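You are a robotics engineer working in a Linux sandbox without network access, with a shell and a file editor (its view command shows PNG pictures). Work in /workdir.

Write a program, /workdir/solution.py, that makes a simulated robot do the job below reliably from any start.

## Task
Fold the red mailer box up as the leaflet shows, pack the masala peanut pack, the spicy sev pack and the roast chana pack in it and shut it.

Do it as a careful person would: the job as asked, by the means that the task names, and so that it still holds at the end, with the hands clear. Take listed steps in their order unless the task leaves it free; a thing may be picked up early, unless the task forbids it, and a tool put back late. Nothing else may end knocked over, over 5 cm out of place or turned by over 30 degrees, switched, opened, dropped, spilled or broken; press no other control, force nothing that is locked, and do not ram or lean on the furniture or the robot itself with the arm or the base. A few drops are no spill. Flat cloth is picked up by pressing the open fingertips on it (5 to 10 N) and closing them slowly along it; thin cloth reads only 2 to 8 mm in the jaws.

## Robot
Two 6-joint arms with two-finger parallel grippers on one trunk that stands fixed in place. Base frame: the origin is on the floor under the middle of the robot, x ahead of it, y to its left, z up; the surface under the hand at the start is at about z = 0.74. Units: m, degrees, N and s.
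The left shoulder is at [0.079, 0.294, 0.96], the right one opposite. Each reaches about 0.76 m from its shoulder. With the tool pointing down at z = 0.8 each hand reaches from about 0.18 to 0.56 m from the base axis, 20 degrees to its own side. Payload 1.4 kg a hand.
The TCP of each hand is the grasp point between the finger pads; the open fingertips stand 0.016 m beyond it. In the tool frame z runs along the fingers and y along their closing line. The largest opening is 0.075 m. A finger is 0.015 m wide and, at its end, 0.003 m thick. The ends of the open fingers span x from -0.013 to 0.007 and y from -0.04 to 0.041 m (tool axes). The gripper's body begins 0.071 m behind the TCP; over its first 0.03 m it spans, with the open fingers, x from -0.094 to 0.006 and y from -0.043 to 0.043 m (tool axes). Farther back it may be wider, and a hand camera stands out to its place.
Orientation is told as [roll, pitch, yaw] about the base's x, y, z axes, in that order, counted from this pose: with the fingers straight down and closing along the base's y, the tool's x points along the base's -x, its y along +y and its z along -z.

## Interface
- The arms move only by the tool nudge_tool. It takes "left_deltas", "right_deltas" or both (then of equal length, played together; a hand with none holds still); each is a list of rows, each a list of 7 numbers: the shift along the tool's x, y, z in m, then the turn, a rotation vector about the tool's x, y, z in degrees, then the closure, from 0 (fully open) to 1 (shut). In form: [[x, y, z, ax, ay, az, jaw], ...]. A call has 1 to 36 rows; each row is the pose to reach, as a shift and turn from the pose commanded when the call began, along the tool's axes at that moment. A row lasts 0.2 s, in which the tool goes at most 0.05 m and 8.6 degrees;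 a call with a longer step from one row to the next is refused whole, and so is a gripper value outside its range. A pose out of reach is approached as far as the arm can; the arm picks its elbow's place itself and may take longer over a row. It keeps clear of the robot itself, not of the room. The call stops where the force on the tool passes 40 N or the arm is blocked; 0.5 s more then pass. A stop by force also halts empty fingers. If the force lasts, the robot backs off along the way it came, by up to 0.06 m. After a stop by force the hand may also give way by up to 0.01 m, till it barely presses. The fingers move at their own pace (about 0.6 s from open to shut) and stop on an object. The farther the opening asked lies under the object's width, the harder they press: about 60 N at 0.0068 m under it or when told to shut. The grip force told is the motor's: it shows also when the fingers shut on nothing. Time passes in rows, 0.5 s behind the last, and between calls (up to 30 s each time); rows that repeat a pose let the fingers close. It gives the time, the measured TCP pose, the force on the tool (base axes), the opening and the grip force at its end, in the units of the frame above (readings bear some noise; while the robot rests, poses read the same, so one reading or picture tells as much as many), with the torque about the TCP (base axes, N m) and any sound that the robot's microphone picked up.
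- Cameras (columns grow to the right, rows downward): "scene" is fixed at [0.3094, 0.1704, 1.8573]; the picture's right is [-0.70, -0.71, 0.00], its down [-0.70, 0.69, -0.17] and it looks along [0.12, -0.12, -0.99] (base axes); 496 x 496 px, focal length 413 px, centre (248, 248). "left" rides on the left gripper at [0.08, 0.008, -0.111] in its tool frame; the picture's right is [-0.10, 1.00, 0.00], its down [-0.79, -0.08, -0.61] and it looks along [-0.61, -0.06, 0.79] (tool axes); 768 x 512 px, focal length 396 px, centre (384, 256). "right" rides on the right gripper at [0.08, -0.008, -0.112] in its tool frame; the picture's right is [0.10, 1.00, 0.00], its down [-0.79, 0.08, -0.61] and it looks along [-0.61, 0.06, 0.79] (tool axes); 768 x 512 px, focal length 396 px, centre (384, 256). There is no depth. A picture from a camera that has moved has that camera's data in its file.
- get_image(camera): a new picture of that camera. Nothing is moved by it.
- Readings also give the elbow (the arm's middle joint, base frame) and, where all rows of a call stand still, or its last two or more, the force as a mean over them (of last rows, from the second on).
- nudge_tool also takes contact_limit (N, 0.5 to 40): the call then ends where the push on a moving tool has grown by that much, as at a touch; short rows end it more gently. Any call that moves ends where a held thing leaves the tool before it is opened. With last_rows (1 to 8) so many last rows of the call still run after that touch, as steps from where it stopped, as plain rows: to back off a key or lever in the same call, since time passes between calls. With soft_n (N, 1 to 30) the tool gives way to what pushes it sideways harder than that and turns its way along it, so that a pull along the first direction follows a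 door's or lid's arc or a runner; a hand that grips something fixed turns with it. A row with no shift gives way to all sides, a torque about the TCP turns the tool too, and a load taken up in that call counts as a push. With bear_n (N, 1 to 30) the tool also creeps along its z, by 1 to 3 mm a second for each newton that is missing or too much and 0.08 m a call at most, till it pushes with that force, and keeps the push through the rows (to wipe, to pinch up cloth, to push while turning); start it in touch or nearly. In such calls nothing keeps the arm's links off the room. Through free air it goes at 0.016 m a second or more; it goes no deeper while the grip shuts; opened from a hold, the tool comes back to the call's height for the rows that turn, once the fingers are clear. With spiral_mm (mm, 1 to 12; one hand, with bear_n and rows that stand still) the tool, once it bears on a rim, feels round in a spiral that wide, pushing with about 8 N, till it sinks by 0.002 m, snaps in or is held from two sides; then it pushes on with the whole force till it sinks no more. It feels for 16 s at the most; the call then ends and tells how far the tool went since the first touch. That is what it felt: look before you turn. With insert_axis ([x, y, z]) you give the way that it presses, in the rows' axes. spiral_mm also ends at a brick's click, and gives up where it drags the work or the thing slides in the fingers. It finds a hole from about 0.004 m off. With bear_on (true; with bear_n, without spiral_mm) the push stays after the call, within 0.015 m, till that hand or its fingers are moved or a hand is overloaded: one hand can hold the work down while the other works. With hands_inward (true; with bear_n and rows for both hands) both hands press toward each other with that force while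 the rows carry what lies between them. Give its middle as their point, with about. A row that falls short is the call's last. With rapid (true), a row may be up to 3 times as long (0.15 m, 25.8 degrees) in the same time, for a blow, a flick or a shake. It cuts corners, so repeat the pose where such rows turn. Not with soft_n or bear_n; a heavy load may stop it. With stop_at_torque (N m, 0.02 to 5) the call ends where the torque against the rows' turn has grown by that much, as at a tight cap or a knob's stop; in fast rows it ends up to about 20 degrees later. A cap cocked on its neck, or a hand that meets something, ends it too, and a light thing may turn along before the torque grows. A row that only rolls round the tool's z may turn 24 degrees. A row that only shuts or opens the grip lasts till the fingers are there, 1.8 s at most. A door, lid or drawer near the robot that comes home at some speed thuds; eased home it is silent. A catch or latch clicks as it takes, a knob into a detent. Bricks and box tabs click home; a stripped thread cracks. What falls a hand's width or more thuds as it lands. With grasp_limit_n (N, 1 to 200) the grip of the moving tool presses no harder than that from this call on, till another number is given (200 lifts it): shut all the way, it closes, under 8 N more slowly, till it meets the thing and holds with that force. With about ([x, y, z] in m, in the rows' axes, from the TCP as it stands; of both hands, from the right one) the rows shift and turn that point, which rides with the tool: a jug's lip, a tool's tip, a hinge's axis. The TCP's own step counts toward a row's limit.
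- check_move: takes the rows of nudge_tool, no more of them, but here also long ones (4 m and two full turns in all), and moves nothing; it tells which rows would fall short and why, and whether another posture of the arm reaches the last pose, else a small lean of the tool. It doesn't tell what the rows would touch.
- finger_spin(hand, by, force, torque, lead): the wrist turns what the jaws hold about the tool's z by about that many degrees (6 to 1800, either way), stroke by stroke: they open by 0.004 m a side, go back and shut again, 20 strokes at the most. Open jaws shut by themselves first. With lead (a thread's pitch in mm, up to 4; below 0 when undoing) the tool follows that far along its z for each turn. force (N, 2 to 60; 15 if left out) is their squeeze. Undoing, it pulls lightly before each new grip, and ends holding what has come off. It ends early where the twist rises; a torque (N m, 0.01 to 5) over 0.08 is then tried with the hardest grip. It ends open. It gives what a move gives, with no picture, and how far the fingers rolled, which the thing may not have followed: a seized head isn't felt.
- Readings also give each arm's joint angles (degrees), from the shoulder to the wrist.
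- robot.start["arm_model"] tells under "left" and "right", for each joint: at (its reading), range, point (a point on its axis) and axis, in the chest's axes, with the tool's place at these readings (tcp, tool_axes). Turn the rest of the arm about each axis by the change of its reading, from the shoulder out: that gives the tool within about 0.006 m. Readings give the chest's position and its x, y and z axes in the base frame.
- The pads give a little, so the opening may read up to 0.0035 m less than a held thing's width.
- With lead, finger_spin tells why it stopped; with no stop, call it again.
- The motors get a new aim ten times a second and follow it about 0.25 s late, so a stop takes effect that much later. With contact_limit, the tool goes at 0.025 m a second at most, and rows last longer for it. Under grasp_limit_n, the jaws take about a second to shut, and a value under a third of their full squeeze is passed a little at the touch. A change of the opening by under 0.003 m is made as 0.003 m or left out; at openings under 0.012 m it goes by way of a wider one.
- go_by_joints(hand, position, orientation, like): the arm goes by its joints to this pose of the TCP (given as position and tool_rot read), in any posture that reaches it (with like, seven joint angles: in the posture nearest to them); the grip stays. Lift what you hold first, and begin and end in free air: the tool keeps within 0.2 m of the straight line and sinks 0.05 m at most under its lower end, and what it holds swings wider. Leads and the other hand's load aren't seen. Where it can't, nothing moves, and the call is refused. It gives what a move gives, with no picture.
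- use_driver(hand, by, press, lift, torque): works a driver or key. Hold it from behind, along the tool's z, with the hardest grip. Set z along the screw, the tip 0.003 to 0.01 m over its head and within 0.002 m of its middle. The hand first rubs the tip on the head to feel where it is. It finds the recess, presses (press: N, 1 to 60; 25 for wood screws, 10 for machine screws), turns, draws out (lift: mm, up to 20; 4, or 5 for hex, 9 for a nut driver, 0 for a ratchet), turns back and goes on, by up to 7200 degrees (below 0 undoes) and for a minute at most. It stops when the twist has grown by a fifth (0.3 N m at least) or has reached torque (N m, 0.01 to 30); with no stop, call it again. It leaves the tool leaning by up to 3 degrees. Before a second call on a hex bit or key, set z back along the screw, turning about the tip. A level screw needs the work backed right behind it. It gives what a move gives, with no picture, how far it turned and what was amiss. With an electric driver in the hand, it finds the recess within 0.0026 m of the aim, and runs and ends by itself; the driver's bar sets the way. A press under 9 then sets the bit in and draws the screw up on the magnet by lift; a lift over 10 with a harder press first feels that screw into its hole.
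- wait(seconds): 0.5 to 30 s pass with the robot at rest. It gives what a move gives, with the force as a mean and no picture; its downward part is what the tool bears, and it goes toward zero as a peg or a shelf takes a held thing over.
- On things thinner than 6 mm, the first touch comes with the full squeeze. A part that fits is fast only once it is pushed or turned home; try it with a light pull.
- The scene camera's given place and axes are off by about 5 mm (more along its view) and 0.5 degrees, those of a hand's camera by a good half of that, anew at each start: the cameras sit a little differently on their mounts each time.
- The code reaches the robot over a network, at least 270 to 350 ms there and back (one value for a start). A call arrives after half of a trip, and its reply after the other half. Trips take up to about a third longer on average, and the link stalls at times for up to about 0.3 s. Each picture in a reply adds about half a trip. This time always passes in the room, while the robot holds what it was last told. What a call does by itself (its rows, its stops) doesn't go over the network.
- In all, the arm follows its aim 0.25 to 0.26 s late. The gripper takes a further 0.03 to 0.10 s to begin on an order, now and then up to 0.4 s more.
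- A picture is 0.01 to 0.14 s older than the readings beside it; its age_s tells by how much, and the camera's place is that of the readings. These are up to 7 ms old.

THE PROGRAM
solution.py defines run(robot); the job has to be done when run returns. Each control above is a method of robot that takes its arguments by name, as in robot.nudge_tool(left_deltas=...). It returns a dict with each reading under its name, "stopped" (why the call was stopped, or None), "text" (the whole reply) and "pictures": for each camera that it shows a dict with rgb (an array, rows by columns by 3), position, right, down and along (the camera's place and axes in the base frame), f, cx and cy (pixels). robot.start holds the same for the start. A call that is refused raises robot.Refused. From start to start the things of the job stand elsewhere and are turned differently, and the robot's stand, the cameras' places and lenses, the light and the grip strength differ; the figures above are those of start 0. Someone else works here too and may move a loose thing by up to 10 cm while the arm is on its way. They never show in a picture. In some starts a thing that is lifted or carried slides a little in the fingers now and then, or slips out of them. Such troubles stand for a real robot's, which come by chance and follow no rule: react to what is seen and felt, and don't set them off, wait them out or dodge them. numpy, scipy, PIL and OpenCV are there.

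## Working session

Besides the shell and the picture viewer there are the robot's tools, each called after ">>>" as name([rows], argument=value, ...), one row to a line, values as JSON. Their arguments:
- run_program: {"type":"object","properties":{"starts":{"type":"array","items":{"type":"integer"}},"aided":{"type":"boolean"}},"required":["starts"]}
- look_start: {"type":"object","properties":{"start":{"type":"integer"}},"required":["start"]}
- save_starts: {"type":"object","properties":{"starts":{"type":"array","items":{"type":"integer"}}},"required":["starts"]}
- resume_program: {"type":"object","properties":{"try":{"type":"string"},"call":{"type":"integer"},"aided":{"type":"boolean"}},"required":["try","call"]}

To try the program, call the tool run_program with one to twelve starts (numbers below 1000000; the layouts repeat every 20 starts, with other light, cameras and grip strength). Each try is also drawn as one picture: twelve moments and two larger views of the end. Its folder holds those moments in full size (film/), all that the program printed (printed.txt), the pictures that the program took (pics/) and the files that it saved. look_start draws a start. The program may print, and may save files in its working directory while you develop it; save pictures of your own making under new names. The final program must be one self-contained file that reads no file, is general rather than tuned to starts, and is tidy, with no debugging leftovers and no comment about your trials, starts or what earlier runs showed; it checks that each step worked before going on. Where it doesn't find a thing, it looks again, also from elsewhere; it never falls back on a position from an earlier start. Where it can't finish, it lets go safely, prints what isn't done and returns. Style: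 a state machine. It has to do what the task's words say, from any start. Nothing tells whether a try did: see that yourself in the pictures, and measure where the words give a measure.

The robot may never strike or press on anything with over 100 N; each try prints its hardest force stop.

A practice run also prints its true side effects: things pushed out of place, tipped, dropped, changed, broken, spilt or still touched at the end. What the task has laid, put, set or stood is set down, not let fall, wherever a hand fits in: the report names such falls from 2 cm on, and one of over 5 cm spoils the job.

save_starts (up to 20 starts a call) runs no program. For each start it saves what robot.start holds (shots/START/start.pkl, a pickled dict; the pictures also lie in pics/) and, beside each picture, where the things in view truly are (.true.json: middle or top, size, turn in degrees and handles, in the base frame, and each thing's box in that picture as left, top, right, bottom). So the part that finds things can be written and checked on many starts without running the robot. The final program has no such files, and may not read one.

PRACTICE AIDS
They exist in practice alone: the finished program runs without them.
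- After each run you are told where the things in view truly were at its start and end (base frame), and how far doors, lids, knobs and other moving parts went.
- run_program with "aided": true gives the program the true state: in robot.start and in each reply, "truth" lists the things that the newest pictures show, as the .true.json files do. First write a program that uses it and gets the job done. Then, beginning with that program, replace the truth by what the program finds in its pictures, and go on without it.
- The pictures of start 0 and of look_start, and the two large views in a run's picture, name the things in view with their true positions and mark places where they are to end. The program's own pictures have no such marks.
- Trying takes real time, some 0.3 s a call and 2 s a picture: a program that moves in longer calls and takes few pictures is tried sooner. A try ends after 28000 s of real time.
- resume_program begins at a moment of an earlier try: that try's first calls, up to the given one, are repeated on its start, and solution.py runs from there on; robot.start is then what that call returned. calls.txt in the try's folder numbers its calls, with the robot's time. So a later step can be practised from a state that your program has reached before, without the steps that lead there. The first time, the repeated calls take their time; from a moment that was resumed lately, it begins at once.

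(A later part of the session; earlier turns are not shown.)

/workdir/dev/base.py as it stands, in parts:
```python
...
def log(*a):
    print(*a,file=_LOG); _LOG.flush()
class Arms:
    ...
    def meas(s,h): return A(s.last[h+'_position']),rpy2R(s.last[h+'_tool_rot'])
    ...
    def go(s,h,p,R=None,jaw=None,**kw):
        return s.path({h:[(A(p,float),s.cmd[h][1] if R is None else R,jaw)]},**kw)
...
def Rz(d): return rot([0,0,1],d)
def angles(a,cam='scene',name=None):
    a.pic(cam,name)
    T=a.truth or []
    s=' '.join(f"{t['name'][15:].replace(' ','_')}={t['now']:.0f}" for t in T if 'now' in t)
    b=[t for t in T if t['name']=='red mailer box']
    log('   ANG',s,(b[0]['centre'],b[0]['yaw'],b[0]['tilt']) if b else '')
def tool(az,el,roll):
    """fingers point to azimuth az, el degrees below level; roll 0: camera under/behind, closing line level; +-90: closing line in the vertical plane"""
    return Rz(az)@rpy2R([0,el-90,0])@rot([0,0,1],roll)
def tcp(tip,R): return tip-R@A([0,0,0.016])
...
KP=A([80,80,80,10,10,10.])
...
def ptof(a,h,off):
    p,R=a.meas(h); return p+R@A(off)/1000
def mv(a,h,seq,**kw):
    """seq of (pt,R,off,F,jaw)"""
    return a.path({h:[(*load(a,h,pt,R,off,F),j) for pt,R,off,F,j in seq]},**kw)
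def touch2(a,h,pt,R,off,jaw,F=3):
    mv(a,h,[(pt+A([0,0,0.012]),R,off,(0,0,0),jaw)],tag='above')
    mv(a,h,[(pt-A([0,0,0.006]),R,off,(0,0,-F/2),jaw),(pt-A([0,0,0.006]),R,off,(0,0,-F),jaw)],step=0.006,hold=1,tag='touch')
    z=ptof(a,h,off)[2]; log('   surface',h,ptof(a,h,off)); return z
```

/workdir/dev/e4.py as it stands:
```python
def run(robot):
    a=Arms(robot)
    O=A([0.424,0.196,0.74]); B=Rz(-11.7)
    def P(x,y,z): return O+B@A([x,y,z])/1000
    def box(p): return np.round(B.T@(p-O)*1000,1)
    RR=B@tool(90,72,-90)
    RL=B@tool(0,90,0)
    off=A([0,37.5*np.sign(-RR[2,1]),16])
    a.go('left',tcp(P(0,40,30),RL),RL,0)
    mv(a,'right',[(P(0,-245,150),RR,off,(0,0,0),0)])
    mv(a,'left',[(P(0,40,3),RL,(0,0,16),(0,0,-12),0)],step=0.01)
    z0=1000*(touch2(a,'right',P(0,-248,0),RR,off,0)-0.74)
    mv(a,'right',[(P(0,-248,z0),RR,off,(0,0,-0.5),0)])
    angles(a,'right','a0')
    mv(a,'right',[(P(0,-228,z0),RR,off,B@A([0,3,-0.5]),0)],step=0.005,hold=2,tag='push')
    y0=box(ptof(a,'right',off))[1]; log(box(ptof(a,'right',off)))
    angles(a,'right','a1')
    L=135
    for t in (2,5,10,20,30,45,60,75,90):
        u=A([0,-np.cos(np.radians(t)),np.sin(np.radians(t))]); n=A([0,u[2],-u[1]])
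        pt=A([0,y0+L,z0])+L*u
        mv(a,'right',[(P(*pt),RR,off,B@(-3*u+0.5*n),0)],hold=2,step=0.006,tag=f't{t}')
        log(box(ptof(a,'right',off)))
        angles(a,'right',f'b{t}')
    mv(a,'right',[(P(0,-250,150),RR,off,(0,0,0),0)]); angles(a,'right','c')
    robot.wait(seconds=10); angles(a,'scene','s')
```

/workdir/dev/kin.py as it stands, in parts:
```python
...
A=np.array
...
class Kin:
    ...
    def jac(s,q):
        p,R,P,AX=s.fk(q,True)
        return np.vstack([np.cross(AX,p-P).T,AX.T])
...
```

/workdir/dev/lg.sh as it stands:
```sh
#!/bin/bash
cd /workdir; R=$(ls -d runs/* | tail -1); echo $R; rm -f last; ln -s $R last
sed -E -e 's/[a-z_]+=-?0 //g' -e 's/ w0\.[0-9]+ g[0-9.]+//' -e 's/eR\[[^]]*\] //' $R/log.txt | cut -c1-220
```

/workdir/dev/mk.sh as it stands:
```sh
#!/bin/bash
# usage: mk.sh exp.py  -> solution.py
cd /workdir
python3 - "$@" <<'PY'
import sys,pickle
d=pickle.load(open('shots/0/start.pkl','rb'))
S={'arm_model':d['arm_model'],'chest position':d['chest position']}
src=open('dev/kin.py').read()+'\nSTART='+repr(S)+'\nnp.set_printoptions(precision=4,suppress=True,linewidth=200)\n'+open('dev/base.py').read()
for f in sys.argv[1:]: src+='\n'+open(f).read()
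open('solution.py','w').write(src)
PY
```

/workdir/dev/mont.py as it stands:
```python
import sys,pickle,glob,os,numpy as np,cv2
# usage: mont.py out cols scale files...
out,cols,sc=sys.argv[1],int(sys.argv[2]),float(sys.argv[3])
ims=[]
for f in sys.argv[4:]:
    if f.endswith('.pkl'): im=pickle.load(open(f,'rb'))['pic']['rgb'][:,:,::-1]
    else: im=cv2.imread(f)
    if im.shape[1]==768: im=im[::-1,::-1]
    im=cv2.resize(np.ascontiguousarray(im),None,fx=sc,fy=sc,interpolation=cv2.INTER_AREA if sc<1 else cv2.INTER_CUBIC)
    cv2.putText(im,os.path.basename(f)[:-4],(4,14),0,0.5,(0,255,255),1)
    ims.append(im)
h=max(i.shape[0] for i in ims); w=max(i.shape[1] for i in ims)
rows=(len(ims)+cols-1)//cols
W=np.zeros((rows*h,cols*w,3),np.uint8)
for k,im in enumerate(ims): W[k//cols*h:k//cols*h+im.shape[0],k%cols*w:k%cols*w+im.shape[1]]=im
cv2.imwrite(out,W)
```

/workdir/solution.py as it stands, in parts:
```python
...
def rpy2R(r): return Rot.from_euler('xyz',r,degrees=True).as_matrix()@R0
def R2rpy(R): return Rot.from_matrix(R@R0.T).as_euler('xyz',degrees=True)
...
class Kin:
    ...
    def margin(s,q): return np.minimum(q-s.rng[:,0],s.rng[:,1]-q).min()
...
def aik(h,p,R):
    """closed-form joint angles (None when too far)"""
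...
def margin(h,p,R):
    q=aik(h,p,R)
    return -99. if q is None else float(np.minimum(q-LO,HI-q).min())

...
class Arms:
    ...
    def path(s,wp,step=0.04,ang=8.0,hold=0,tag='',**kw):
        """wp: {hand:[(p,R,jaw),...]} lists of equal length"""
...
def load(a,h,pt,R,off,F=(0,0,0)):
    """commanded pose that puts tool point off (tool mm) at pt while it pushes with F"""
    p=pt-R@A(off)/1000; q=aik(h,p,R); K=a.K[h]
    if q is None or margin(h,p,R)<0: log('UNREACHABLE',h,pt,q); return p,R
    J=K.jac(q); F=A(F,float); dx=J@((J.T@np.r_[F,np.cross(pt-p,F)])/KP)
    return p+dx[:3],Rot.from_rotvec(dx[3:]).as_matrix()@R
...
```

```bash
cd /workdir && dev/lg.sh; R=last; python3 dev/mont.py pics/a.png 3 0.6 $R/a0_right.pkl $R/a1_right.pkl $R/b5_right.pkl $R/b20_right.pkl $R/b45_right.pkl $R/b90_right.pkl
```

```text
runs/008_start0
t1.7  l p[0.4293 0.2342 0.7873] e[-2.8 -1.   1.3] F[-2.1, -0.8, 0.0]
UNREACHABLE right [ 0.3743 -0.0439  0.89  ] [  42.5175   17.6052  101.1825   46.4457   79.5903 -124.43  ]
t7.0  r p[ 0.377  -0.0386  0.918 ] e[0. 0. 0.] F[-0.2, -0.2, -1.1]
    {'right hand out of reach, approached as far as the arm can': 'row 22 (row 22: joint 6 at its end (1 is at the shoulder); short by 0.023 m and 8.0 degrees)'}
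t9.0  l p[0.4286 0.2349 0.7572] e[ 4.  -1.3 23.8] F[-2.1, -1.7, 11.6]
UNREACHABLE right [ 0.3737 -0.0468  0.752 ] [  42.2382   32.0237  115.8488   17.4106   79.5193 -124.7046]
t10.0 above r p[ 0.3785 -0.034   0.9074] e[0. 0. 0.] F[0.1, 1.2, 1.4]
    {'right hand out of reach, approached as far as the arm can': 'row 1 (row 1: joint 6 at its end (1 is at the shoulder); short by 0.022 m and 2.0 degrees)'}
UNREACHABLE right [ 0.3737 -0.0468  0.734 ] [  42.2382   34.8944  116.4713   13.9175   79.5193 -124.7046]
UNREACHABLE right [ 0.3737 -0.0468  0.734 ] [  42.2382   34.8944  116.4713   13.9175   79.5193 -124.7046]
t11.8 touch r p[ 0.3768 -0.0297  0.8844] e[0. 0. 0.] F[-0.5, 0.6, 0.3]
    {'right hand out of reach, approached as far as the arm can': 'row 5 (row 5: joint 6 at its end (1 is at the shoulder); short by 0.006 m and 1.0 degrees)'}
   surface right [ 0.3667 -0.0587  0.8575]
UNREACHABLE right [ 0.3737 -0.0468  0.8575] [  42.2382   19.3651  106.5865   39.3316   79.5193 -124.7046]
t12.8  r p[ 0.3753 -0.0277  0.8839] e[0. 0. 0.] F[-0.9, -1.2, 0.1]
    {'right hand out of reach, approached as far as the arm can': 'row 1 (row 1: joint 6 at its end (1 is at the shoulder); short by 0.012 m and 7.0 degrees)'}
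   ANG ([0.424, 0.196, 0.741], -102.0, 0)
UNREACHABLE right [ 0.3778 -0.0273  0.8575] [  44.0314   22.5957  102.0798   40.2942   79.9796 -122.9434]
t14.6 push r p[ 0.375  -0.0227  0.883 ] e[0. 0. 0.] F[-1.5, 0.0, -0.8]
    {'right hand out of reach, approached as far as the arm can': 'row 2 (row 2: joint 6 at its end (1 is at the shoulder); short by 0.004 m and 1.0 degrees)'}
[  -7.3 -254.6  116.3]
   ANG ([0.424, 0.196, 0.741], -102.0, 0)
UNREACHABLE right [ 0.3724 -0.0532  0.8623] [  41.6184   17.9501  107.3499   40.095    79.3624 -125.3146]
t16.0 t2 r p[ 0.3746 -0.0218  0.8832] e[0. 0. 0.] F[-0.2, 0.3, 0.0]
    {'right hand out of reach, approached as far as the arm can': 'row 1 (row 1: joint 6 at its end (1 is at the shoulder); short by 0.004 m and 3.0 degrees)'}
[  -7.8 -253.8  116.4]
   ANG ([0.424, 0.196, 0.741], -102.0, 0)
UNREACHABLE right [ 0.3725 -0.0528  0.8693] [  41.66     17.4752  106.2733   41.6389   79.3729 -125.2736]
t17.6 t5 r p[ 0.3742 -0.0212  0.8834] e[0. 0. 0.] F[-0.7, -0.2, -0.9]
    {'right hand out of reach, approached as far as the arm can': 'row 1 (row 1: joint 6 at its end (1 is at the shoulder); short by 0.004 m and 2.0 degrees)'}
[  -8.2 -253.4  116.7]
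   ANG ([0.424, 0.196, 0.741], -102.0, 0)
UNREACHABLE right [ 0.3728 -0.0513  0.881 ] [  41.8075   16.9109  104.224    44.2258   79.4101 -125.1284]
t19.0 t10 r p[ 0.373  -0.0199  0.8841] e[0. 0. 0.] F[-0.7, -0.2, -0.4]
    {'right hand out of reach, approached as far as the arm can': 'row 1 (row 1: joint 6 at its end (1 is at the shoulder); short by 0.003 m and 1.0 degrees)'}
[  -9.5 -252.4  117.4]
   ANG ([0.424, 0.196, 0.741], -102.0, 0)
UNREACHABLE right [ 0.374  -0.0453  0.9037] [  42.3822   16.6613   99.2187   49.3774   79.5559 -124.563 ]
t20.8 t20 r p[ 0.3732 -0.0187  0.8887] e[0. 0. 0.] F[0.9, 0.3, -0.4]
    {'right hand out of reach, approached as far as the arm can': 'row 2 (row 2: joint 6 at its end (1 is at the shoulder); short by 0.006 m and 1.0 degrees)'}
[  -9.4 -251.3  122.2]
   ANG ([0.424, 0.196, 0.741], -102.0, 0)
UNREACHABLE right [ 0.376  -0.0356  0.925 ] [  43.2875   17.5969   93.089    54.4121   79.7875 -123.6734]
t22.6 t30 r p[ 0.373  -0.0146  0.8981] e[0. 0. 0.] F[0.7, -0.6, -1.1]
    {'right hand out of reach, approached as far as the arm can': 'row 3 (row 3: joint 6 at its end (1 is at the shoulder); short by 0.006 m and 1.0 degrees)'}
[ -10.1 -247.4  131.6]
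   ANG ([0.424, 0.196, 0.741], -102.0, 0)
UNREACHABLE right [ 0.3804 -0.0146  0.953 ] [  45.1102   21.1769   81.9211   61.6903   80.261  -121.8863]
t24.9 t45 r p[ 0.3753 -0.0043  0.9227] e[0. 0. 0.] F[-0.8, -1.1, -1.0]
    {'right hand out of reach, approached as far as the arm can': 'row 5 (row 5: joint 6 at its end (1 is at the shoulder); short by 0.006 m and 1.0 degrees)'}
[  -9.5 -236.7  155.9]
   ANG ([0.424, 0.196, 0.741], -102.0, 0)
UNREACHABLE right [0.3861 0.0128 0.9745] [  47.2459   27.322    68.2615   68.8618   80.8276 -119.7987]
t28.2 t60 r p[0.3828 0.0236 0.9704] e[0. 0. 0.] F[-0.3, -0.5, -0.4]
    {'right hand out of reach, approached as far as the arm can': 'row 10 (row 10: joint 6 at its end (1 is at the shoulder); short by 0.006 m and 1.0 degrees)'}
[  -6.7 -207.7  203.4]
   ANG ([0.424, 0.196, 0.741], -102.0, 0)
t32.3 t75 r p[0.3958 0.0807 1.0045] e[-0.6  0.5 -0.5] F[-1.0, -0.9, -0.8]
[  -4.5 -149.6  238. ]
   ANG ([0.424, 0.196, 0.741], -102.0, 0)
UNREACHABLE right [0.3997 0.0789 0.9925] None
t34.8 t90 r p[0.4037 0.1061 1.0163] e[0. 0. 0.] F[-1.9, -1.6, -2.1]
    {'right hand out of reach, approached as far as the arm can': 'row 6 (row 6: joint 4, 6 at its end (1 is at the shoulder); short by 0.005 m and 0.0 degrees)'}
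[  -1.4 -122.9  249.5]
   ANG ([0.424, 0.196, 0.741], -102.0, 0)
UNREACHABLE right [ 0.3733 -0.0488  0.89  ] [  42.0499   16.7777  102.2686   46.2705   79.4715 -124.8898]
t36.5  r p[0.3959 0.0675 0.9811] e[0. 0. 0.] F[1.4, 3.1, 1.3]
    {'right hand out of reach, approached as far as the arm can': 'row 2 (row 2: joint 6 at its end (1 is at the shoulder); short by 0.012 m and 0.0 degrees)'}
   ANG ([0.424, 0.196, 0.741], -102.0, 0)
   ANG ([0.424, 0.196, 0.741], -102.0, 0)
```

View /workdir/pics/a.png

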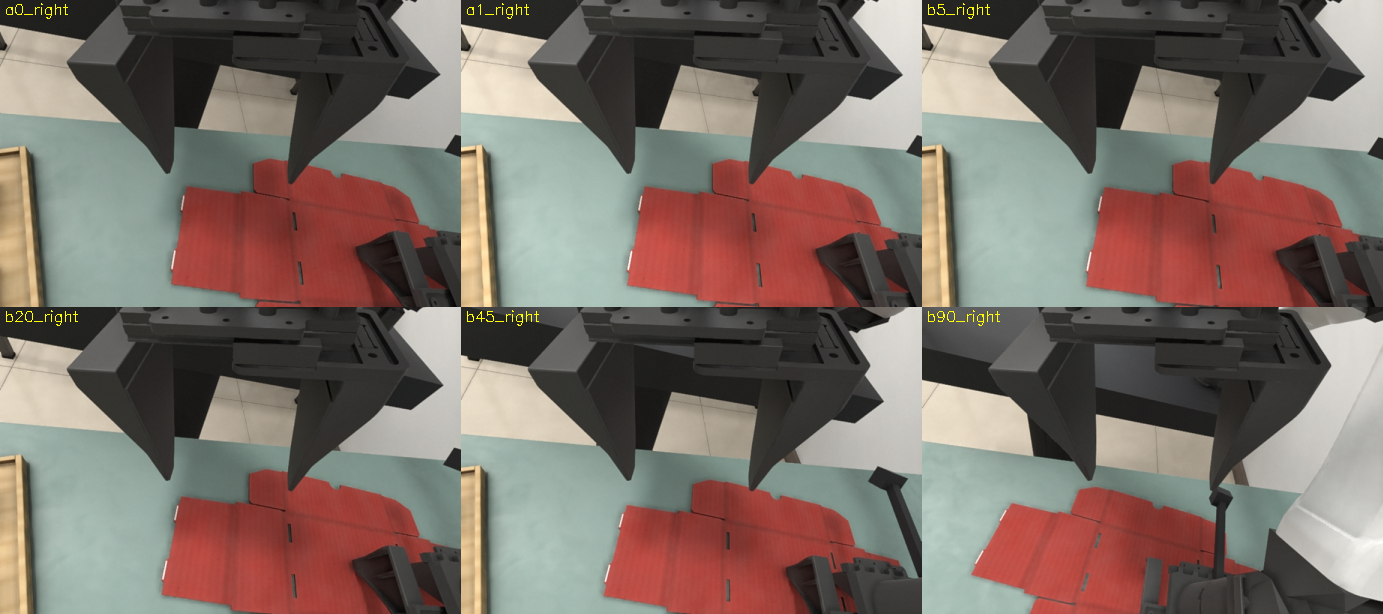

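```bash
cd /workdir && cat > dev/dry.py <<'EOF'
import pickle,sys,os,numpy as np
os.makedirs('/tmp/dry',exist_ok=True); os.chdir('/tmp/dry'); sys.path.insert(0,'/workdir'); sys.dont_write_bytecode=True
import solution as S
from scipy.spatial.transform import Rotation as Rot
class R:
    def __init__(s):
        s.start=pickle.load(open('/workdir/shots/0/start.pkl','rb'))
        s.st={k:v for k,v in s.start.items() if k not in('arm_model','pictures')}
        s.pose={h:(np.array(s.st[h+'_position']),S.rpy2R(s.st[h+'_tool_rot'])) for h in S.H}; s.worst=[]
    def nudge_tool(s,**k):
        for h in S.H:
            if h+'_deltas' not in k: continue
            p0,R0=s.pose[h]; m=99
            for r in k[h+'_deltas']:
                p=p0+R0@np.array(r[:3]); R=R0@Rot.from_rotvec(r[3:6],degrees=True).as_matrix(); mm=S.margin(h,p,R)
                if mm<m: m=mm; w=(p,S.aik(h,p,R))
            if m<3: print('MARGIN',h,round(m,1),*w)
            s.pose[h]=(p,R); s.st[h+'_position']=list(p); s.st[h+'_tool_rot']=list(S.R2rpy(R))
        return dict(s.st)
    def wait(s,**k): return dict(s.st)
    def get_image(s,camera): return {'pictures':s.start['pictures']}
S.run(R())
EOF
sed -i 's/RR=B@tool(90,72,-90)/RR=B@tool(90,72,90)/' dev/e4.py; dev/mk.sh dev/e4.py; python3 dev/dry.py
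```

```text
MARGIN right -99.0 [0.4112 0.1345 0.879 ] None
```

```bash
cd /workdir && python3 - <<'EOF'
s=open('dev/e4.py').read()
s=s.replace("P(0,40,","P(0,60,")
s=s.replace("        pt=A([0,y0+L,z0])+L*u\n","        pt=A([0,y0+L,z0])+L*u; RR=B@tool(90,72-max(0,t-10)*0.5,90)\n")
s=s.replace("log(box(ptof(a,'right',off)))\n        angles","log(box(ptof(a,'right',off)))\n        angles")
open('dev/e4.py','w').write(s)
EOF
dev/mk.sh dev/e4.py; python3 dev/dry.py
```

```text
(no output)
```

>>> run_program(starts=[0], aided=true)

```text
start 0: the program ran to its end; ended at 52 s after 31 calls; force stops 0; side effects: gift is still touched; gift left side is still touched; picture: runs/009_start0/film.png
truly, at the start (base frame, m): red mailer box middle [0.424, 0.196, 0.741], turned -102.0 degrees; masala peanut pack middle [0.352, -0.226, 0.757], turned -77.0 degrees; red mailer box inside top [0.427, 0.195, 0.743], turned -102.0 degrees; spicy sev pack middle [0.426, -0.205, 0.757], turned -74.0 degrees; roast chana pack middle [0.499, -0.184, 0.757], turned -71.0 degrees; red mailer box front wall middle [0.337, 0.214, 0.741], turned to 0.0 degrees (shut 90.0, open 0.0); red mailer box right front ear middle [0.314, 0.101, 0.741], turned to -0.0 degrees (shut 90.0, open 0.0); red mailer box right outer wall middle [0.398, 0.072, 0.741], turned to -0.0 degrees (shut 90.0, open 0.0); red mailer box left front ear middle [0.361, 0.326, 0.741], turned to -0.0 degrees (shut 90.0, open 0.0); red mailer box right wall top middle [0.391, 0.037, 0.741], turned to 0.0 degrees (shut 90.0, open 0.0); red mailer box back wall middle [0.511, 0.178, 0.741], turned to -0.0 degrees (shut 90.0, open 0.0); red mailer box left outer wall middle [0.449, 0.319,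 0.741], turned to -0.0 degrees (shut 90.0, open 0.0); red mailer box right back ear middle [0.486, 0.065, 0.741], turned to 0.0 degrees (shut 90.0, open 0.0); red mailer box right inner wall middle [0.384, 0.003, 0.741], turned to 0.0 degrees (shut 90.0, open 0.0); red mailer box left wall top middle [0.456, 0.354, 0.741], turned to 0.0 degrees (shut 90.0, open 0.0); red mailer box left back ear middle [0.533, 0.291, 0.741], turned to 0.0 degrees (shut 90.0, open 0.0)
truly, at the end (base frame, m): red mailer box middle [0.424, 0.196, 0.741], turned -102.0 degrees; masala peanut pack middle [0.352, -0.226, 0.757], turned -77.0 degrees; red mailer box inside top [0.427, 0.195, 0.743], turned -102.0 degrees; spicy sev pack middle [0.426, -0.205, 0.757], turned -74.0 degrees; roast chana pack middle [0.499, -0.184, 0.757], turned -71.0 degrees; red mailer box left outer wall middle [0.449, 0.319, 0.741], turned to -0.0 degrees (shut 90.0, open 0.0); red mailer box left front ear middle [0.361, 0.326, 0.742], turned to 0.0 degrees (shut 90.0, open 0.0); red mailer box left wall top middle [0.456, 0.354, 0.741], turned to 0.0 degrees (shut 90.0, open 0.0); red mailer box front wall middle [0.337, 0.214, 0.741], turned to 0.0 degrees (shut 90.0, open 0.0); red mailer box left back ear middle [0.533, 0.291, 0.741], turned to 0.0 degrees (shut 90.0, open 0.0); red mailer box back wall middle [0.511, 0.178, 0.741], turned to -0.0 degrees (shut 90.0, open 0.0); red mailer box left inner wall middle [0.464, 0.389, 0.741], turned to -0.0 degrees (shut 90.0, open 0.0); red mailer box right outer wall middle [0.398, 0.073, 0.741], turned to -0.0 degrees (shut 90.0, open 0.0); red mailer box left lid wing middle [0.618, 0.264, 0.741], turned to 0.0 degrees (shut 90.0, open 0.0); red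 mailer box lid middle [0.596, 0.16, 0.741], turned to -0.0 degrees (shut 90.0, open 0.0); red mailer box right inner wall middle [0.384, 0.003, 0.741], turned to 0.0 degrees (shut 90.0, open 0.0)
truly, parts that move: red mailer box front wall turns from 90 (shut) to 0 (open) degrees: 0 at the start, 0 to 0 on the way, 0 at the end; red mailer box right front ear turns from 90 (shut) to 0 (open) degrees: -0 at the start, -0 to -0 on the way, -0 at the end; red mailer box right outer wall turns from 90 (shut) to 0 (open) degrees: -0 at the start, -0 to -0 on the way, -0 at the end; red mailer box left front ear turns from 90 (shut) to 0 (open) degrees: -0 at the start, -0 to -0 on the way, 0 at the end; red mailer box right wall top turns from 90 (shut) to 0 (open) degrees: 0 at the start, 0 to 0 on the way, -0 at the end; red mailer box back wall turns from 90 (shut) to 0 (open) degrees: -0 at the start, -0 to -0 on the way, -0 at the end; red mailer box left outer wall turns from 90 (shut) to 0 (open) degrees: -0 at the start, -0 to -0 on the way, -0 at the end; red mailer box right back ear turns from 90 (shut) to 0 (open) degrees: 0 at the start, 0 to 0 on the way, -0 at the end
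```

```bash
cd /workdir && dev/lg.sh; R=last; python3 dev/mont.py pics/a.png 3 0.6 $R/a0_right.pkl $R/a1_right.pkl $R/b5_right.pkl $R/b20_right.pkl $R/b45_right.pkl $R/b90_right.pkl
```

```text
runs/009_start0
t1.7  l p[0.4337 0.254  0.7876] e[-2.5 -0.8  1.6] F[-2.5, -0.9, 0.0]
t5.2  r p[ 0.3801 -0.0157  0.9176] e[-0.4 -1.9  0.8] F[2.4, 1.4, 0.3]
t7.2  l p[0.4323 0.2542 0.7574] e[ 3.8 -0.9 24.1] F[-0.2, -0.7, 9.5]
t8.8 above r p[ 0.3813 -0.0161  0.7809] e[1.4 0.7 2.1] F[-0.6, 1.7, 0.7]
t10.8 touch r p[ 0.3798 -0.0166  0.7685] e[ 3.4  5.  16. ] F[0.2, -1.3, 7.7]
   surface right [ 0.3736 -0.0467  0.7417]
t11.9  r p[ 0.3783 -0.0168  0.7692] e[-1.1  0.8  2. ] F[2.3, 1.0, -1.2]
   ANG ([0.424, 0.196, 0.741], -102.0, 0)
t15.4 push r p[0.3926 0.0181 0.7765] e[ 0.6 -1.8  0.8] F[-0.4, -0.6, 0.4]
[   6.  -209.4    7.7]
   ANG ([0.424, 0.196, 0.742], -102.0, 0)
t17.9 t2 r p[0.3987 0.0388 0.7854] e[ 2.1 -1.3  1.9] F[-3.3, -2.0, 0.4]
[   7.9 -187.4   16.1]
   ANG ([0.424, 0.196, 0.742], -102.0, 0)
t20.0 t5 r p[0.3955 0.0385 0.7857] e[-0.9 -1.8 -4.4] F[-0.5, 0.8, -0.5]
[   4.6 -188.6   16.7]
   ANG ([0.424, 0.196, 0.742], -102.0, 0)
t22.1 t10 r p[0.3956 0.039  0.7959] e[-0.6 -2.2 -4.9] F[0.4, -0.3, -1.0]
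[   4.6 -188.1   26.9]
   ANG ([0.424, 0.196, 0.741], -102.0, 0)
t24.6 t20 r p[0.3947 0.042  0.821 ] e[-0.6 -0.2 -3.7] F[0.0, 0.1, -0.2]
[   3.3 -183.4   50.1]
   ANG ([0.424, 0.196, 0.741], -102.0, 0)
t27.2 t30 r p[0.394  0.0451 0.8417] e[-0.9 -1.  -4.5] F[0.3, 0.4, -0.3]
[   2.  -178.1   69. ]
   ANG ([0.424, 0.196, 0.741], -102.0, 0)
t29.9 t45 r p[0.3949 0.0572 0.8683] e[-0.4 -0.3 -4.1] F[0.1, 0.5, -1.1]
[   0.3 -162.7   93.3]
   ANG ([0.424, 0.196, 0.741], -102.0, 0)
t32.6 t60 r p[0.3971 0.073  0.8848] e[-0.3 -2.  -5. ] F[1.2, 0.8, -0.1]
[  -1.4 -143.2  107.9]
   ANG ([0.424, 0.196, 0.741], -102.0, 0)
t35.5 t75 r p[0.4024 0.0965 0.8997] e[ 1.3 -1.3  2. ] F[-0.2, 0.2, 0.4]
[  -1.1 -114.7  121. ]
   ANG ([0.424, 0.196, 0.741], -102.0, 0)
t38.2 t90 r p[0.4077 0.1224 0.8981] e[ 1.5 -1.5  1.7] F[-1.3, -1.1, -0.1]
[ -1.9 -84.  118.3]
   ANG ([0.424, 0.196, 0.741], -102.0, 0)
t40.5  r p[ 0.377  -0.042   0.9292] e[ 2.4  0.6 -1.1] F[2.8, 0.8, -0.7]
   ANG ([0.424, 0.196, 0.741], -102.0, 0)
   ANG ([0.424, 0.196, 0.741], -102.0, 0)
```

View /workdir/pics/a.png

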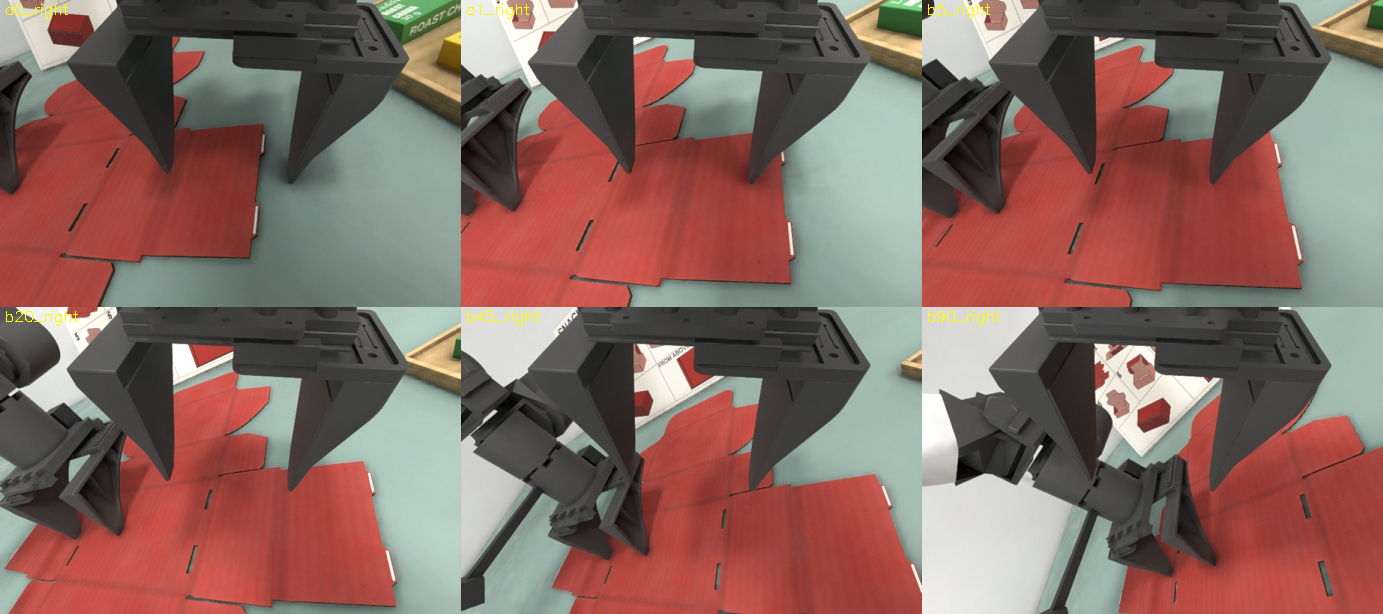

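```bash
cd /workdir && python3 - <<'EOF'
s=open('dev/e4.py').read()
s=s.replace("""    mv(a,'right',[(P(0,-228,z0),RR,off,B@A([0,3,-0.5]),0)],step=0.005,hold=2,tag='push')
""","""    mv(a,'right',[(P(0,-215,z0),RR,off,B@A([0,0,-1]),0)],step=0.005,hold=2,tag='slide'); log(box(ptof(a,'right',off)))
    y0=box(ptof(a,'right',off))[1]
    mv(a,'right',[(P(0,y0,z0),RR,off,B@A([0,3,-1.5]),0)],step=0.005,hold=2,tag='push')
""")
open('dev/e4.py','w').write(s)
EOF
dev/mk.sh dev/e4.py; python3 dev/dry.py
```

```text
(no output)
```

>>> run_program(starts=[0], aided=true)

```text
start 0: the program ran to its end; ended at 53 s after 32 calls; force stops 0; side effects: gift is still touched; gift left side is still touched; picture: runs/010_start0/film.png
truly, at the start (base frame, m): red mailer box middle [0.424, 0.196, 0.741], turned -102.0 degrees; masala peanut pack middle [0.352, -0.226, 0.757], turned -77.0 degrees; red mailer box inside top [0.427, 0.195, 0.743], turned -102.0 degrees; spicy sev pack middle [0.426, -0.205, 0.757], turned -74.0 degrees; roast chana pack middle [0.499, -0.184, 0.757], turned -71.0 degrees; red mailer box front wall middle [0.337, 0.214, 0.741], turned to 0.0 degrees (shut 90.0, open 0.0); red mailer box right front ear middle [0.314, 0.101, 0.741], turned to -0.0 degrees (shut 90.0, open 0.0); red mailer box right outer wall middle [0.398, 0.072, 0.741], turned to -0.0 degrees (shut 90.0, open 0.0); red mailer box left front ear middle [0.361, 0.326, 0.741], turned to -0.0 degrees (shut 90.0, open 0.0); red mailer box right wall top middle [0.391, 0.037, 0.741], turned to 0.0 degrees (shut 90.0, open 0.0); red mailer box back wall middle [0.511, 0.178, 0.741], turned to -0.0 degrees (shut 90.0, open 0.0); red mailer box left outer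 wall middle [0.449, 0.319, 0.741], turned to -0.0 degrees (shut 90.0, open 0.0); red mailer box right back ear middle [0.486, 0.065, 0.741], turned to 0.0 degrees (shut 90.0, open 0.0); red mailer box right inner wall middle [0.384, 0.003, 0.741], turned to 0.0 degrees (shut 90.0, open 0.0); red mailer box left wall top middle [0.456, 0.354, 0.741], turned to 0.0 degrees (shut 90.0, open 0.0); red mailer box left back ear middle [0.533, 0.291, 0.741], turned to 0.0 degrees (shut 90.0, open 0.0)
truly, at the end (base frame, m): red mailer box middle [0.424, 0.196, 0.741], turned -102.0 degrees; masala peanut pack middle [0.352, -0.226, 0.757], turned -77.0 degrees; red mailer box inside top [0.428, 0.195, 0.743], turned -102.0 degrees; spicy sev pack middle [0.426, -0.205, 0.757], turned -74.0 degrees; roast chana pack middle [0.499, -0.184, 0.757], turned -71.0 degrees; red mailer box left outer wall middle [0.449, 0.32, 0.741], turned to -0.0 degrees (shut 90.0, open 0.0); red mailer box left front ear middle [0.361, 0.327, 0.742], turned to 0.0 degrees (shut 90.0, open 0.0); red mailer box left wall top middle [0.456, 0.355, 0.741], turned to 0.0 degrees (shut 90.0, open 0.0); red mailer box front wall middle [0.337, 0.214, 0.741], turned to 0.0 degrees (shut 90.0, open 0.0); red mailer box left back ear middle [0.533, 0.291, 0.742], turned to 0.0 degrees (shut 90.0, open 0.0); red mailer box back wall middle [0.511, 0.178, 0.741], turned to 0.0 degrees (shut 90.0, open 0.0); red mailer box left inner wall middle [0.464, 0.389, 0.742], turned to -0.0 degrees (shut 90.0, open 0.0); red mailer box right outer wall middle [0.398, 0.073, 0.741], turned to -0.0 degrees (shut 90.0, open 0.0); red mailer box left lid wing middle [0.618, 0.264, 0.742], turned to 0.0 degrees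 (shut 90.0, open 0.0); red mailer box lid middle [0.596, 0.16, 0.741], turned to -0.0 degrees (shut 90.0, open 0.0); red mailer box right inner wall middle [0.384, 0.003, 0.742], turned to 0.6 degrees (shut 90.0, open 0.0)
truly, parts that move: red mailer box front wall turns from 90 (shut) to 0 (open) degrees: 0 at the start, 0 to 0 on the way, 0 at the end; red mailer box right front ear turns from 90 (shut) to 0 (open) degrees: -0 at the start, -0 to -0 on the way, -0 at the end; red mailer box right outer wall turns from 90 (shut) to 0 (open) degrees: -0 at the start, -0 to 4.4 on the way, -0 at the end; red mailer box left front ear turns from 90 (shut) to 0 (open) degrees: -0 at the start, -0 to -0 on the way, 0 at the end; red mailer box right wall top turns from 90 (shut) to 0 (open) degrees: 0 at the start, 0 to 2.9 on the way, 0.4 at the end; red mailer box back wall turns from 90 (shut) to 0 (open) degrees: -0 at the start, -0 to -0 on the way, 0 at the end; red mailer box left outer wall turns from 90 (shut) to 0 (open) degrees: -0 at the start, -0 to -0 on the way, -0 at the end; red mailer box right back ear turns from 90 (shut) to 0 (open) degrees: 0 at the start, 0 to 0 on the way, -0 at the end
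```

```bash
cd /workdir && dev/lg.sh | tail -n +5; R=last; python3 dev/mont.py pics/a.png 3 0.6 $R/a0_right.pkl $R/a1_right.pkl $R/b5_right.pkl $R/b20_right.pkl $R/b45_right.pkl $R/b90_right.pkl
```

```text
t8.8 above r p[ 0.3813 -0.0161  0.7809] e[1.4 0.7 2.1] F[-0.6, 1.7, 0.7]
t10.8 touch r p[ 0.3798 -0.0166  0.7685] e[ 3.4  5.  16. ] F[0.2, -1.3, 7.7]
   surface right [ 0.3736 -0.0467  0.7417]
t11.9  r p[ 0.3783 -0.0168  0.7692] e[-1.1  0.8  2. ] F[2.3, 1.0, -1.2]
   ANG ([0.424, 0.196, 0.741], -102.0, 0)
t15.1 slide r p[0.384  0.0034 0.7679] e[ -1.4 -10.4   2.5] F[-1.1, -2.1, 1.2]
[  -0.  -228.4    2.3]
t16.7 push r p[0.3846 0.0031 0.7693] e[ -6.2 -14.7  -3.5] F[-1.1, -2.1, 2.0]
[   0.3 -227.7    2.7]
   ANG ([0.424, 0.196, 0.741], -102.0, 0)
t18.8 t2 r p[0.3848 0.0031 0.7698] e[ -8.3 -18.7 -13.3] F[-0.2, -2.9, 0.4]
[   0.5 -227.6    3. ]
   ANG ([0.424, 0.196, 0.741], -102.0, 0)
t20.9 t5 r p[0.3849 0.0033 0.7745] e[ -8.  -18.7 -15.2] F[-0.8, -2.5, -0.4]
[   0.6 -227.3    7.7]
   ANG right_wall_top=1 right_outer_wall=2 ([0.424, 0.196, 0.741], -102.0, 0)
t23.0 t10 r p[0.3852 0.0041 0.7862] e[ -7.5 -18.9 -14.3] F[-1.4, -3.2, -0.5]
[   0.8 -226.5   19.3]
   ANG right_inner_wall=2 right_wall_top=3 right_outer_wall=4 ([0.424, 0.196, 0.741], -102.0, 0)
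t25.8 t20 r p[0.3918 0.0227 0.8209] e[-0.  -1.2 -3.6] F[0.7, 0.5, -0.2]
[   4.3 -202.8   50. ]
   ANG right_inner_wall=1 ([0.424, 0.196, 0.741], -102.0, 0)
t28.2 t30 r p[0.3909 0.0276 0.8425] e[-0.4 -0.3 -3.7] F[-1.7, -0.5, -1.0]
[   2.5 -195.9   69.7]
   ANG right_inner_wall=1 ([0.424, 0.196, 0.741], -102.0, 0)
t30.9 t45 r p[0.3914 0.0386 0.8694] e[-0.4 -0.8 -3.1] F[1.4, 1.0, 0.1]
[   0.6 -181.5   94.3]
   ANG right_inner_wall=1 ([0.424, 0.196, 0.741], -102.0, 0)
t33.6 t60 r p[0.395  0.0555 0.8864] e[ 1.2 -1.6 -3.8] F[0.3, 0.6, -0.2]
[   0.2 -160.5  109.4]
   ANG right_inner_wall=1 ([0.424, 0.196, 0.741], -102.0, 0)
t36.3 t75 r p[0.3991 0.0784 0.9005] e[ 1.6 -1.6  2.1] F[-0.2, -0.4, -1.0]
[  -0.7 -133.1  121.8]
   ANG right_inner_wall=1 ([0.424, 0.196, 0.741], -102.0, 0)
t39.0 t90 r p[0.4026 0.1041 0.8981] e[ 0.  -2.1  0.7] F[0.2, -0.4, 0.0]
[  -3.2 -103.   118.3]
   ANG ([0.424, 0.196, 0.741], -102.0, 0)
t41.2  r p[ 0.3771 -0.0423  0.9301] e[ 2.5  0.3 -0.2] F[2.0, 1.1, -0.4]
   ANG right_inner_wall=1 ([0.424, 0.196, 0.741], -102.0, 0)
   ANG right_inner_wall=1 ([0.424, 0.196, 0.741], -102.0, 0)
```

View /workdir/pics/a.png

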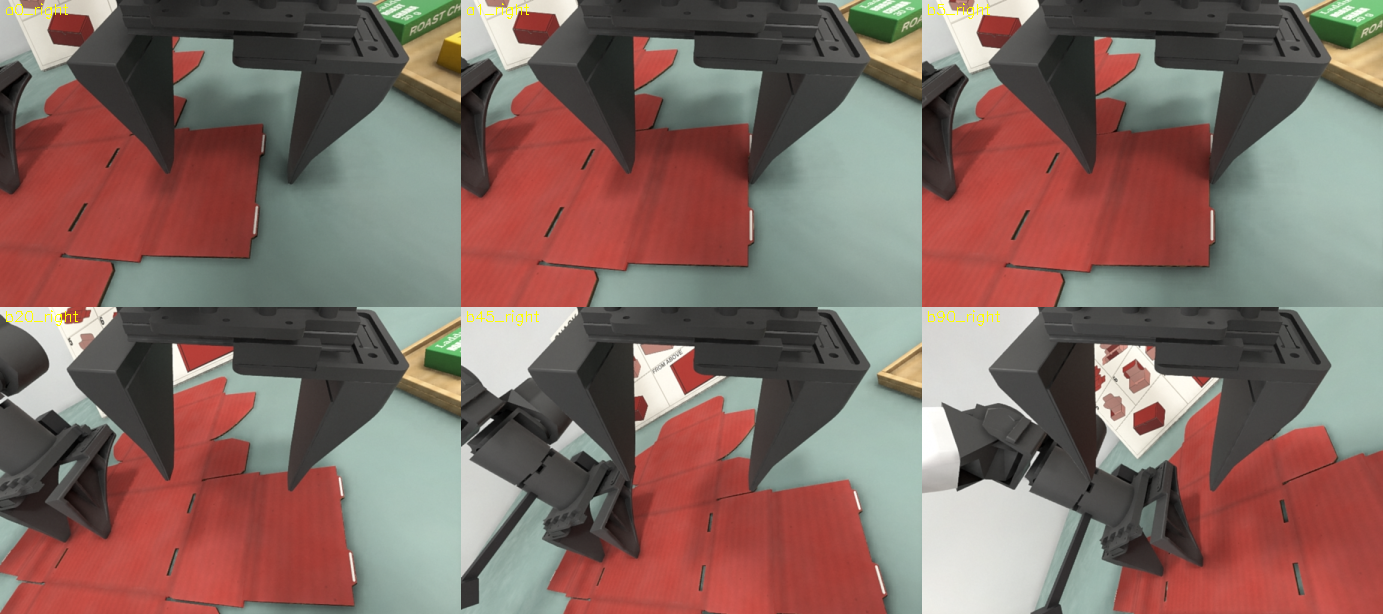

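```bash
cd /workdir && cat >> dev/base.py <<'EOF'
def force(a,h,off):
    """push of the tool point on the world, from the joints' give"""
    p,R=a.meas(h); q=aik(h,p,R); qc=aik(h,*a.cmd[h])
    if qc is None or q is None: return np.zeros(3)
    J=a.K[h].jac(q); r=R@A(off)/1000; Jp=J[:3]+np.cross(J[3:].T,r).T
    w=A([.25,.15,.15,1,1,1]); tau=KP*np.radians(qc-q)
    return np.linalg.lstsq(Jp.T*w[:,None],tau*w,rcond=None)[0]
EOF
cat > dev/e4.py <<'EOF'
def run(robot):
    a=Arms(robot)
    O=A([0.424,0.196,0.74]); B=Rz(-11.7)
    def P(x,y,z): return O+B@A([x,y,z])/1000
    def st(): log('    at',np.round(B.T@(ptof(a,'right',off)-O)*1000,1),'F',np.round(B.T@force(a,'right',off),1))
    RR=B@tool(90,72,90)
    RL=B@tool(0,90,0)
    off=A([0,37.5*np.sign(-RR[2,1]),16])
    a.go('left',tcp(P(0,45,30),RL),RL,0)
    mv(a,'right',[(P(0,-245,150),RR,off,(0,0,0),0)])
    mv(a,'left',[(P(0,45,3),RL,(0,0,16),(0,0,-18),0)],step=0.01)
    z0=1000*(touch2(a,'right',P(0,-240,0),RR,off,0)-0.74)
    mv(a,'right',[(P(0,-240,z0),RR,off,(0,0,-1),0),(P(0,-215,z0),RR,off,B@A([0,0,-1]),0)],step=0.005,hold=2,tag='slide'); st()
    y0=(B.T@(ptof(a,'right',off)-O)*1000)[1]
    N=6
    mv(a,'right',[(P(0,y0,z0),RR,off,B@A([0,N,-2]),0)],step=0.005,hold=2,tag='push'); st()
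    angles(a,'right','a1')
    L=128
    for ts in ((0,4,8,12,16,20),(25,30,35,40),(45,50,55,60),(70,80,90)):
        seq=[]
        for t in ts:
            u=A([0,-np.cos(np.radians(t)),np.sin(np.radians(t))]); n=A([0,u[2],-u[1]])
            pt=A([0,y0+L,z0])+L*u; RR=B@tool(90,72-max(0,t-10)*0.5,90)
            seq.append((P(*pt),RR,off,B@(-N*(1 if t<45 else 0.5)*u+0.5*n),0))
        mv(a,'right',seq,step=0.01,tag=f't{t}'); st()
        angles(a,'right',f'b{t}')
    mv(a,'right',[(P(0,-250,150),RR,off,(0,0,0),0)]); angles(a,'right','c')
    robot.wait(seconds=10); angles(a,'right','d')
EOF
dev/mk.sh dev/e4.py; python3 dev/dry.py
```

```text
(no output)
```

>>> run_program(starts=[0], aided=true)

```text
start 0: the program ran to its end; ended at 40 s after 20 calls; force stops 0; side effects: gift is still touched; picture: runs/011_start0/film.png
truly, at the start (base frame, m): red mailer box middle [0.424, 0.196, 0.741], turned -102.0 degrees; masala peanut pack middle [0.352, -0.226, 0.757], turned -77.0 degrees; red mailer box inside top [0.427, 0.195, 0.743], turned -102.0 degrees; spicy sev pack middle [0.426, -0.205, 0.757], turned -74.0 degrees; roast chana pack middle [0.499, -0.184, 0.757], turned -71.0 degrees; red mailer box front wall middle [0.337, 0.214, 0.741], turned to 0.0 degrees (shut 90.0, open 0.0); red mailer box right front ear middle [0.314, 0.101, 0.741], turned to -0.0 degrees (shut 90.0, open 0.0); red mailer box right outer wall middle [0.398, 0.072, 0.741], turned to -0.0 degrees (shut 90.0, open 0.0); red mailer box left front ear middle [0.361, 0.326, 0.741], turned to -0.0 degrees (shut 90.0, open 0.0); red mailer box right wall top middle [0.391, 0.037, 0.741], turned to 0.0 degrees (shut 90.0, open 0.0); red mailer box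 back wall middle [0.511, 0.178, 0.741], turned to -0.0 degrees (shut 90.0, open 0.0); red mailer box left outer wall middle [0.449, 0.319, 0.741], turned to -0.0 degrees (shut 90.0, open 0.0); red mailer box right back ear middle [0.486, 0.065, 0.741], turned to 0.0 degrees (shut 90.0, open 0.0); red mailer box right inner wall middle [0.384, 0.003, 0.741], turned to 0.0 degrees (shut 90.0, open 0.0); red mailer box left wall top middle [0.456, 0.354, 0.741], turned to 0.0 degrees (shut 90.0, open 0.0); red mailer box left back ear middle [0.533, 0.291, 0.741], turned to 0.0 degrees (shut 90.0, open 0.0)
truly, at the end (base frame, m): red mailer box middle [0.424, 0.196, 0.741], turned -102.0 degrees; masala peanut pack middle [0.352, -0.226, 0.757], turned -77.0 degrees; red mailer box inside top [0.428, 0.195, 0.743], turned -102.0 degrees; spicy sev pack middle [0.426, -0.205, 0.757], turned -74.0 degrees; roast chana pack middle [0.499, -0.184, 0.757], turned -71.0 degrees; red mailer box left outer wall middle [0.449, 0.319, 0.742], turned to 0.0 degrees (shut 90.0, open 0.0); red mailer box front wall middle [0.337, 0.214, 0.742], turned to 0.0 degrees (shut 90.0, open 0.0); red mailer box back wall middle [0.511, 0.178, 0.742], turned to 0.0 degrees (shut 90.0, open 0.0); red mailer box left front ear middle [0.361, 0.326, 0.742], turned to 0.0 degrees (shut 90.0, open 0.0); red mailer box left back ear middle [0.533, 0.291, 0.742], turned to 0.0 degrees (shut 90.0, open 0.0); red mailer box left wall top middle [0.456, 0.354, 0.742], turned to -0.0 degrees (shut 90.0, open 0.0); red mailer box left inner wall middle [0.464, 0.389, 0.742], turned to -0.0 degrees (shut 90.0, open 0.0); red mailer box right outer wall middle [0.398, 0.073, 0.742], turned to 0.1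 degrees (shut 90.0, open 0.0); red mailer box right front ear middle [0.315, 0.101, 0.742], turned to 0.0 degrees (shut 90.0, open 0.0); red mailer box right back ear middle [0.486, 0.066, 0.742], turned to 0.0 degrees (shut 90.0, open 0.0); red mailer box lid middle [0.596, 0.16, 0.742], turned to -0.0 degrees (shut 90.0, open 0.0)
truly, parts that move: red mailer box front wall turns from 90 (shut) to 0 (open) degrees: 0 at the start, 0 to 0 on the way, 0 at the end; red mailer box right front ear turns from 90 (shut) to 0 (open) degrees: -0 at the start, -0 to -0 on the way, 0 at the end; red mailer box right outer wall turns from 90 (shut) to 0 (open) degrees: -0 at the start, -0 to 0.1 on the way, 0.1 at the end; red mailer box left front ear turns from 90 (shut) to 0 (open) degrees: -0 at the start, -0 to -0 on the way, 0 at the end; red mailer box right wall top turns from 90 (shut) to 0 (open) degrees: 0 at the start, -0.2 to 0 on the way, -0.2 at the end; red mailer box back wall turns from 90 (shut) to 0 (open) degrees: -0 at the start, -0 to -0 on the way, 0 at the end; red mailer box left outer wall turns from 90 (shut) to 0 (open) degrees: -0 at the start, -0 to -0 on the way, 0 at the end; red mailer box right back ear turns from 90 (shut) to 0 (open) degrees: 0 at the start, 0 to 0 on the way, 0 at the end
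```

```bash
cd /workdir && dev/lg.sh | tail -n +7; R=last; python3 dev/mont.py pics/a.png 3 0.6 $R/a1_right.pkl $R/b20_right.pkl $R/b40_right.pkl $R/b60_right.pkl $R/b90_right.pkl $R/d_right.pkl
```

```text
   surface right [ 0.3767 -0.0405  0.742 ]
t14.0 slide r p[0.3841 0.0018 0.7677] e[ -1.3 -12.    2. ] F[0.0, -1.5, 3.3]
    at [  -0.  -230.2    2.4] F [-0.5  2.6 -3.1]
t16.4 push r p[0.3847 0.0038 0.7697] e[-13.7 -29.2 -10.5] F[-0.1, -4.8, 3.6]
    at [   0.2 -226.7    2.7] F [ 0.3  5.9 -2.9]
   ANG ([0.424, 0.196, 0.741], -102.0, 0)
t18.9 t20 r p[0.3976 0.0303 0.8259] e[ 0.6 -4.2 -1.6] F[-1.0, -0.6, 0.2]
    at [   9.  -192.6   53.7] F [-0.1  1.2 -0.6]
   ANG ([0.424, 0.196, 0.741], -102.0, 0)
t21.1 t40 r p[0.3914 0.0369 0.8563] e[-0.8 -0.2 -3.9] F[1.0, -0.1, -0.8]
    at [   1.5 -183.7   81.5] F [ 0.2 -0.1  1.2]
   ANG ([0.424, 0.196, 0.741], -102.0, 0)
t23.2 t60 r p[0.3929 0.0502 0.8809] e[ 0.3 -1.  -3.7] F[-1.5, -1.5, -0.5]
    at [  -0.9 -166.2  103.9] F [-0.1 -0.1  0.9]
   ANG ([0.424, 0.196, 0.741], -102.0, 0)
t25.7 t90 r p[0.4026 0.0957 0.8939] e[ 2.1 -1.2  2.7] F[1.4, 1.4, 1.1]
    at [  -1.2 -110.9  114. ] F [-0.3  0.8 -0.7]
   ANG ([0.424, 0.196, 0.741], -102.0, 0)
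t27.8  r p[ 0.3759 -0.0434  0.9279] e[ 1.3 -0.8 -2.4] F[2.0, 0.9, -0.7]
   ANG ([0.424, 0.196, 0.741], -102.0, 0)
   ANG ([0.424, 0.196, 0.741], -102.0, 0)
```

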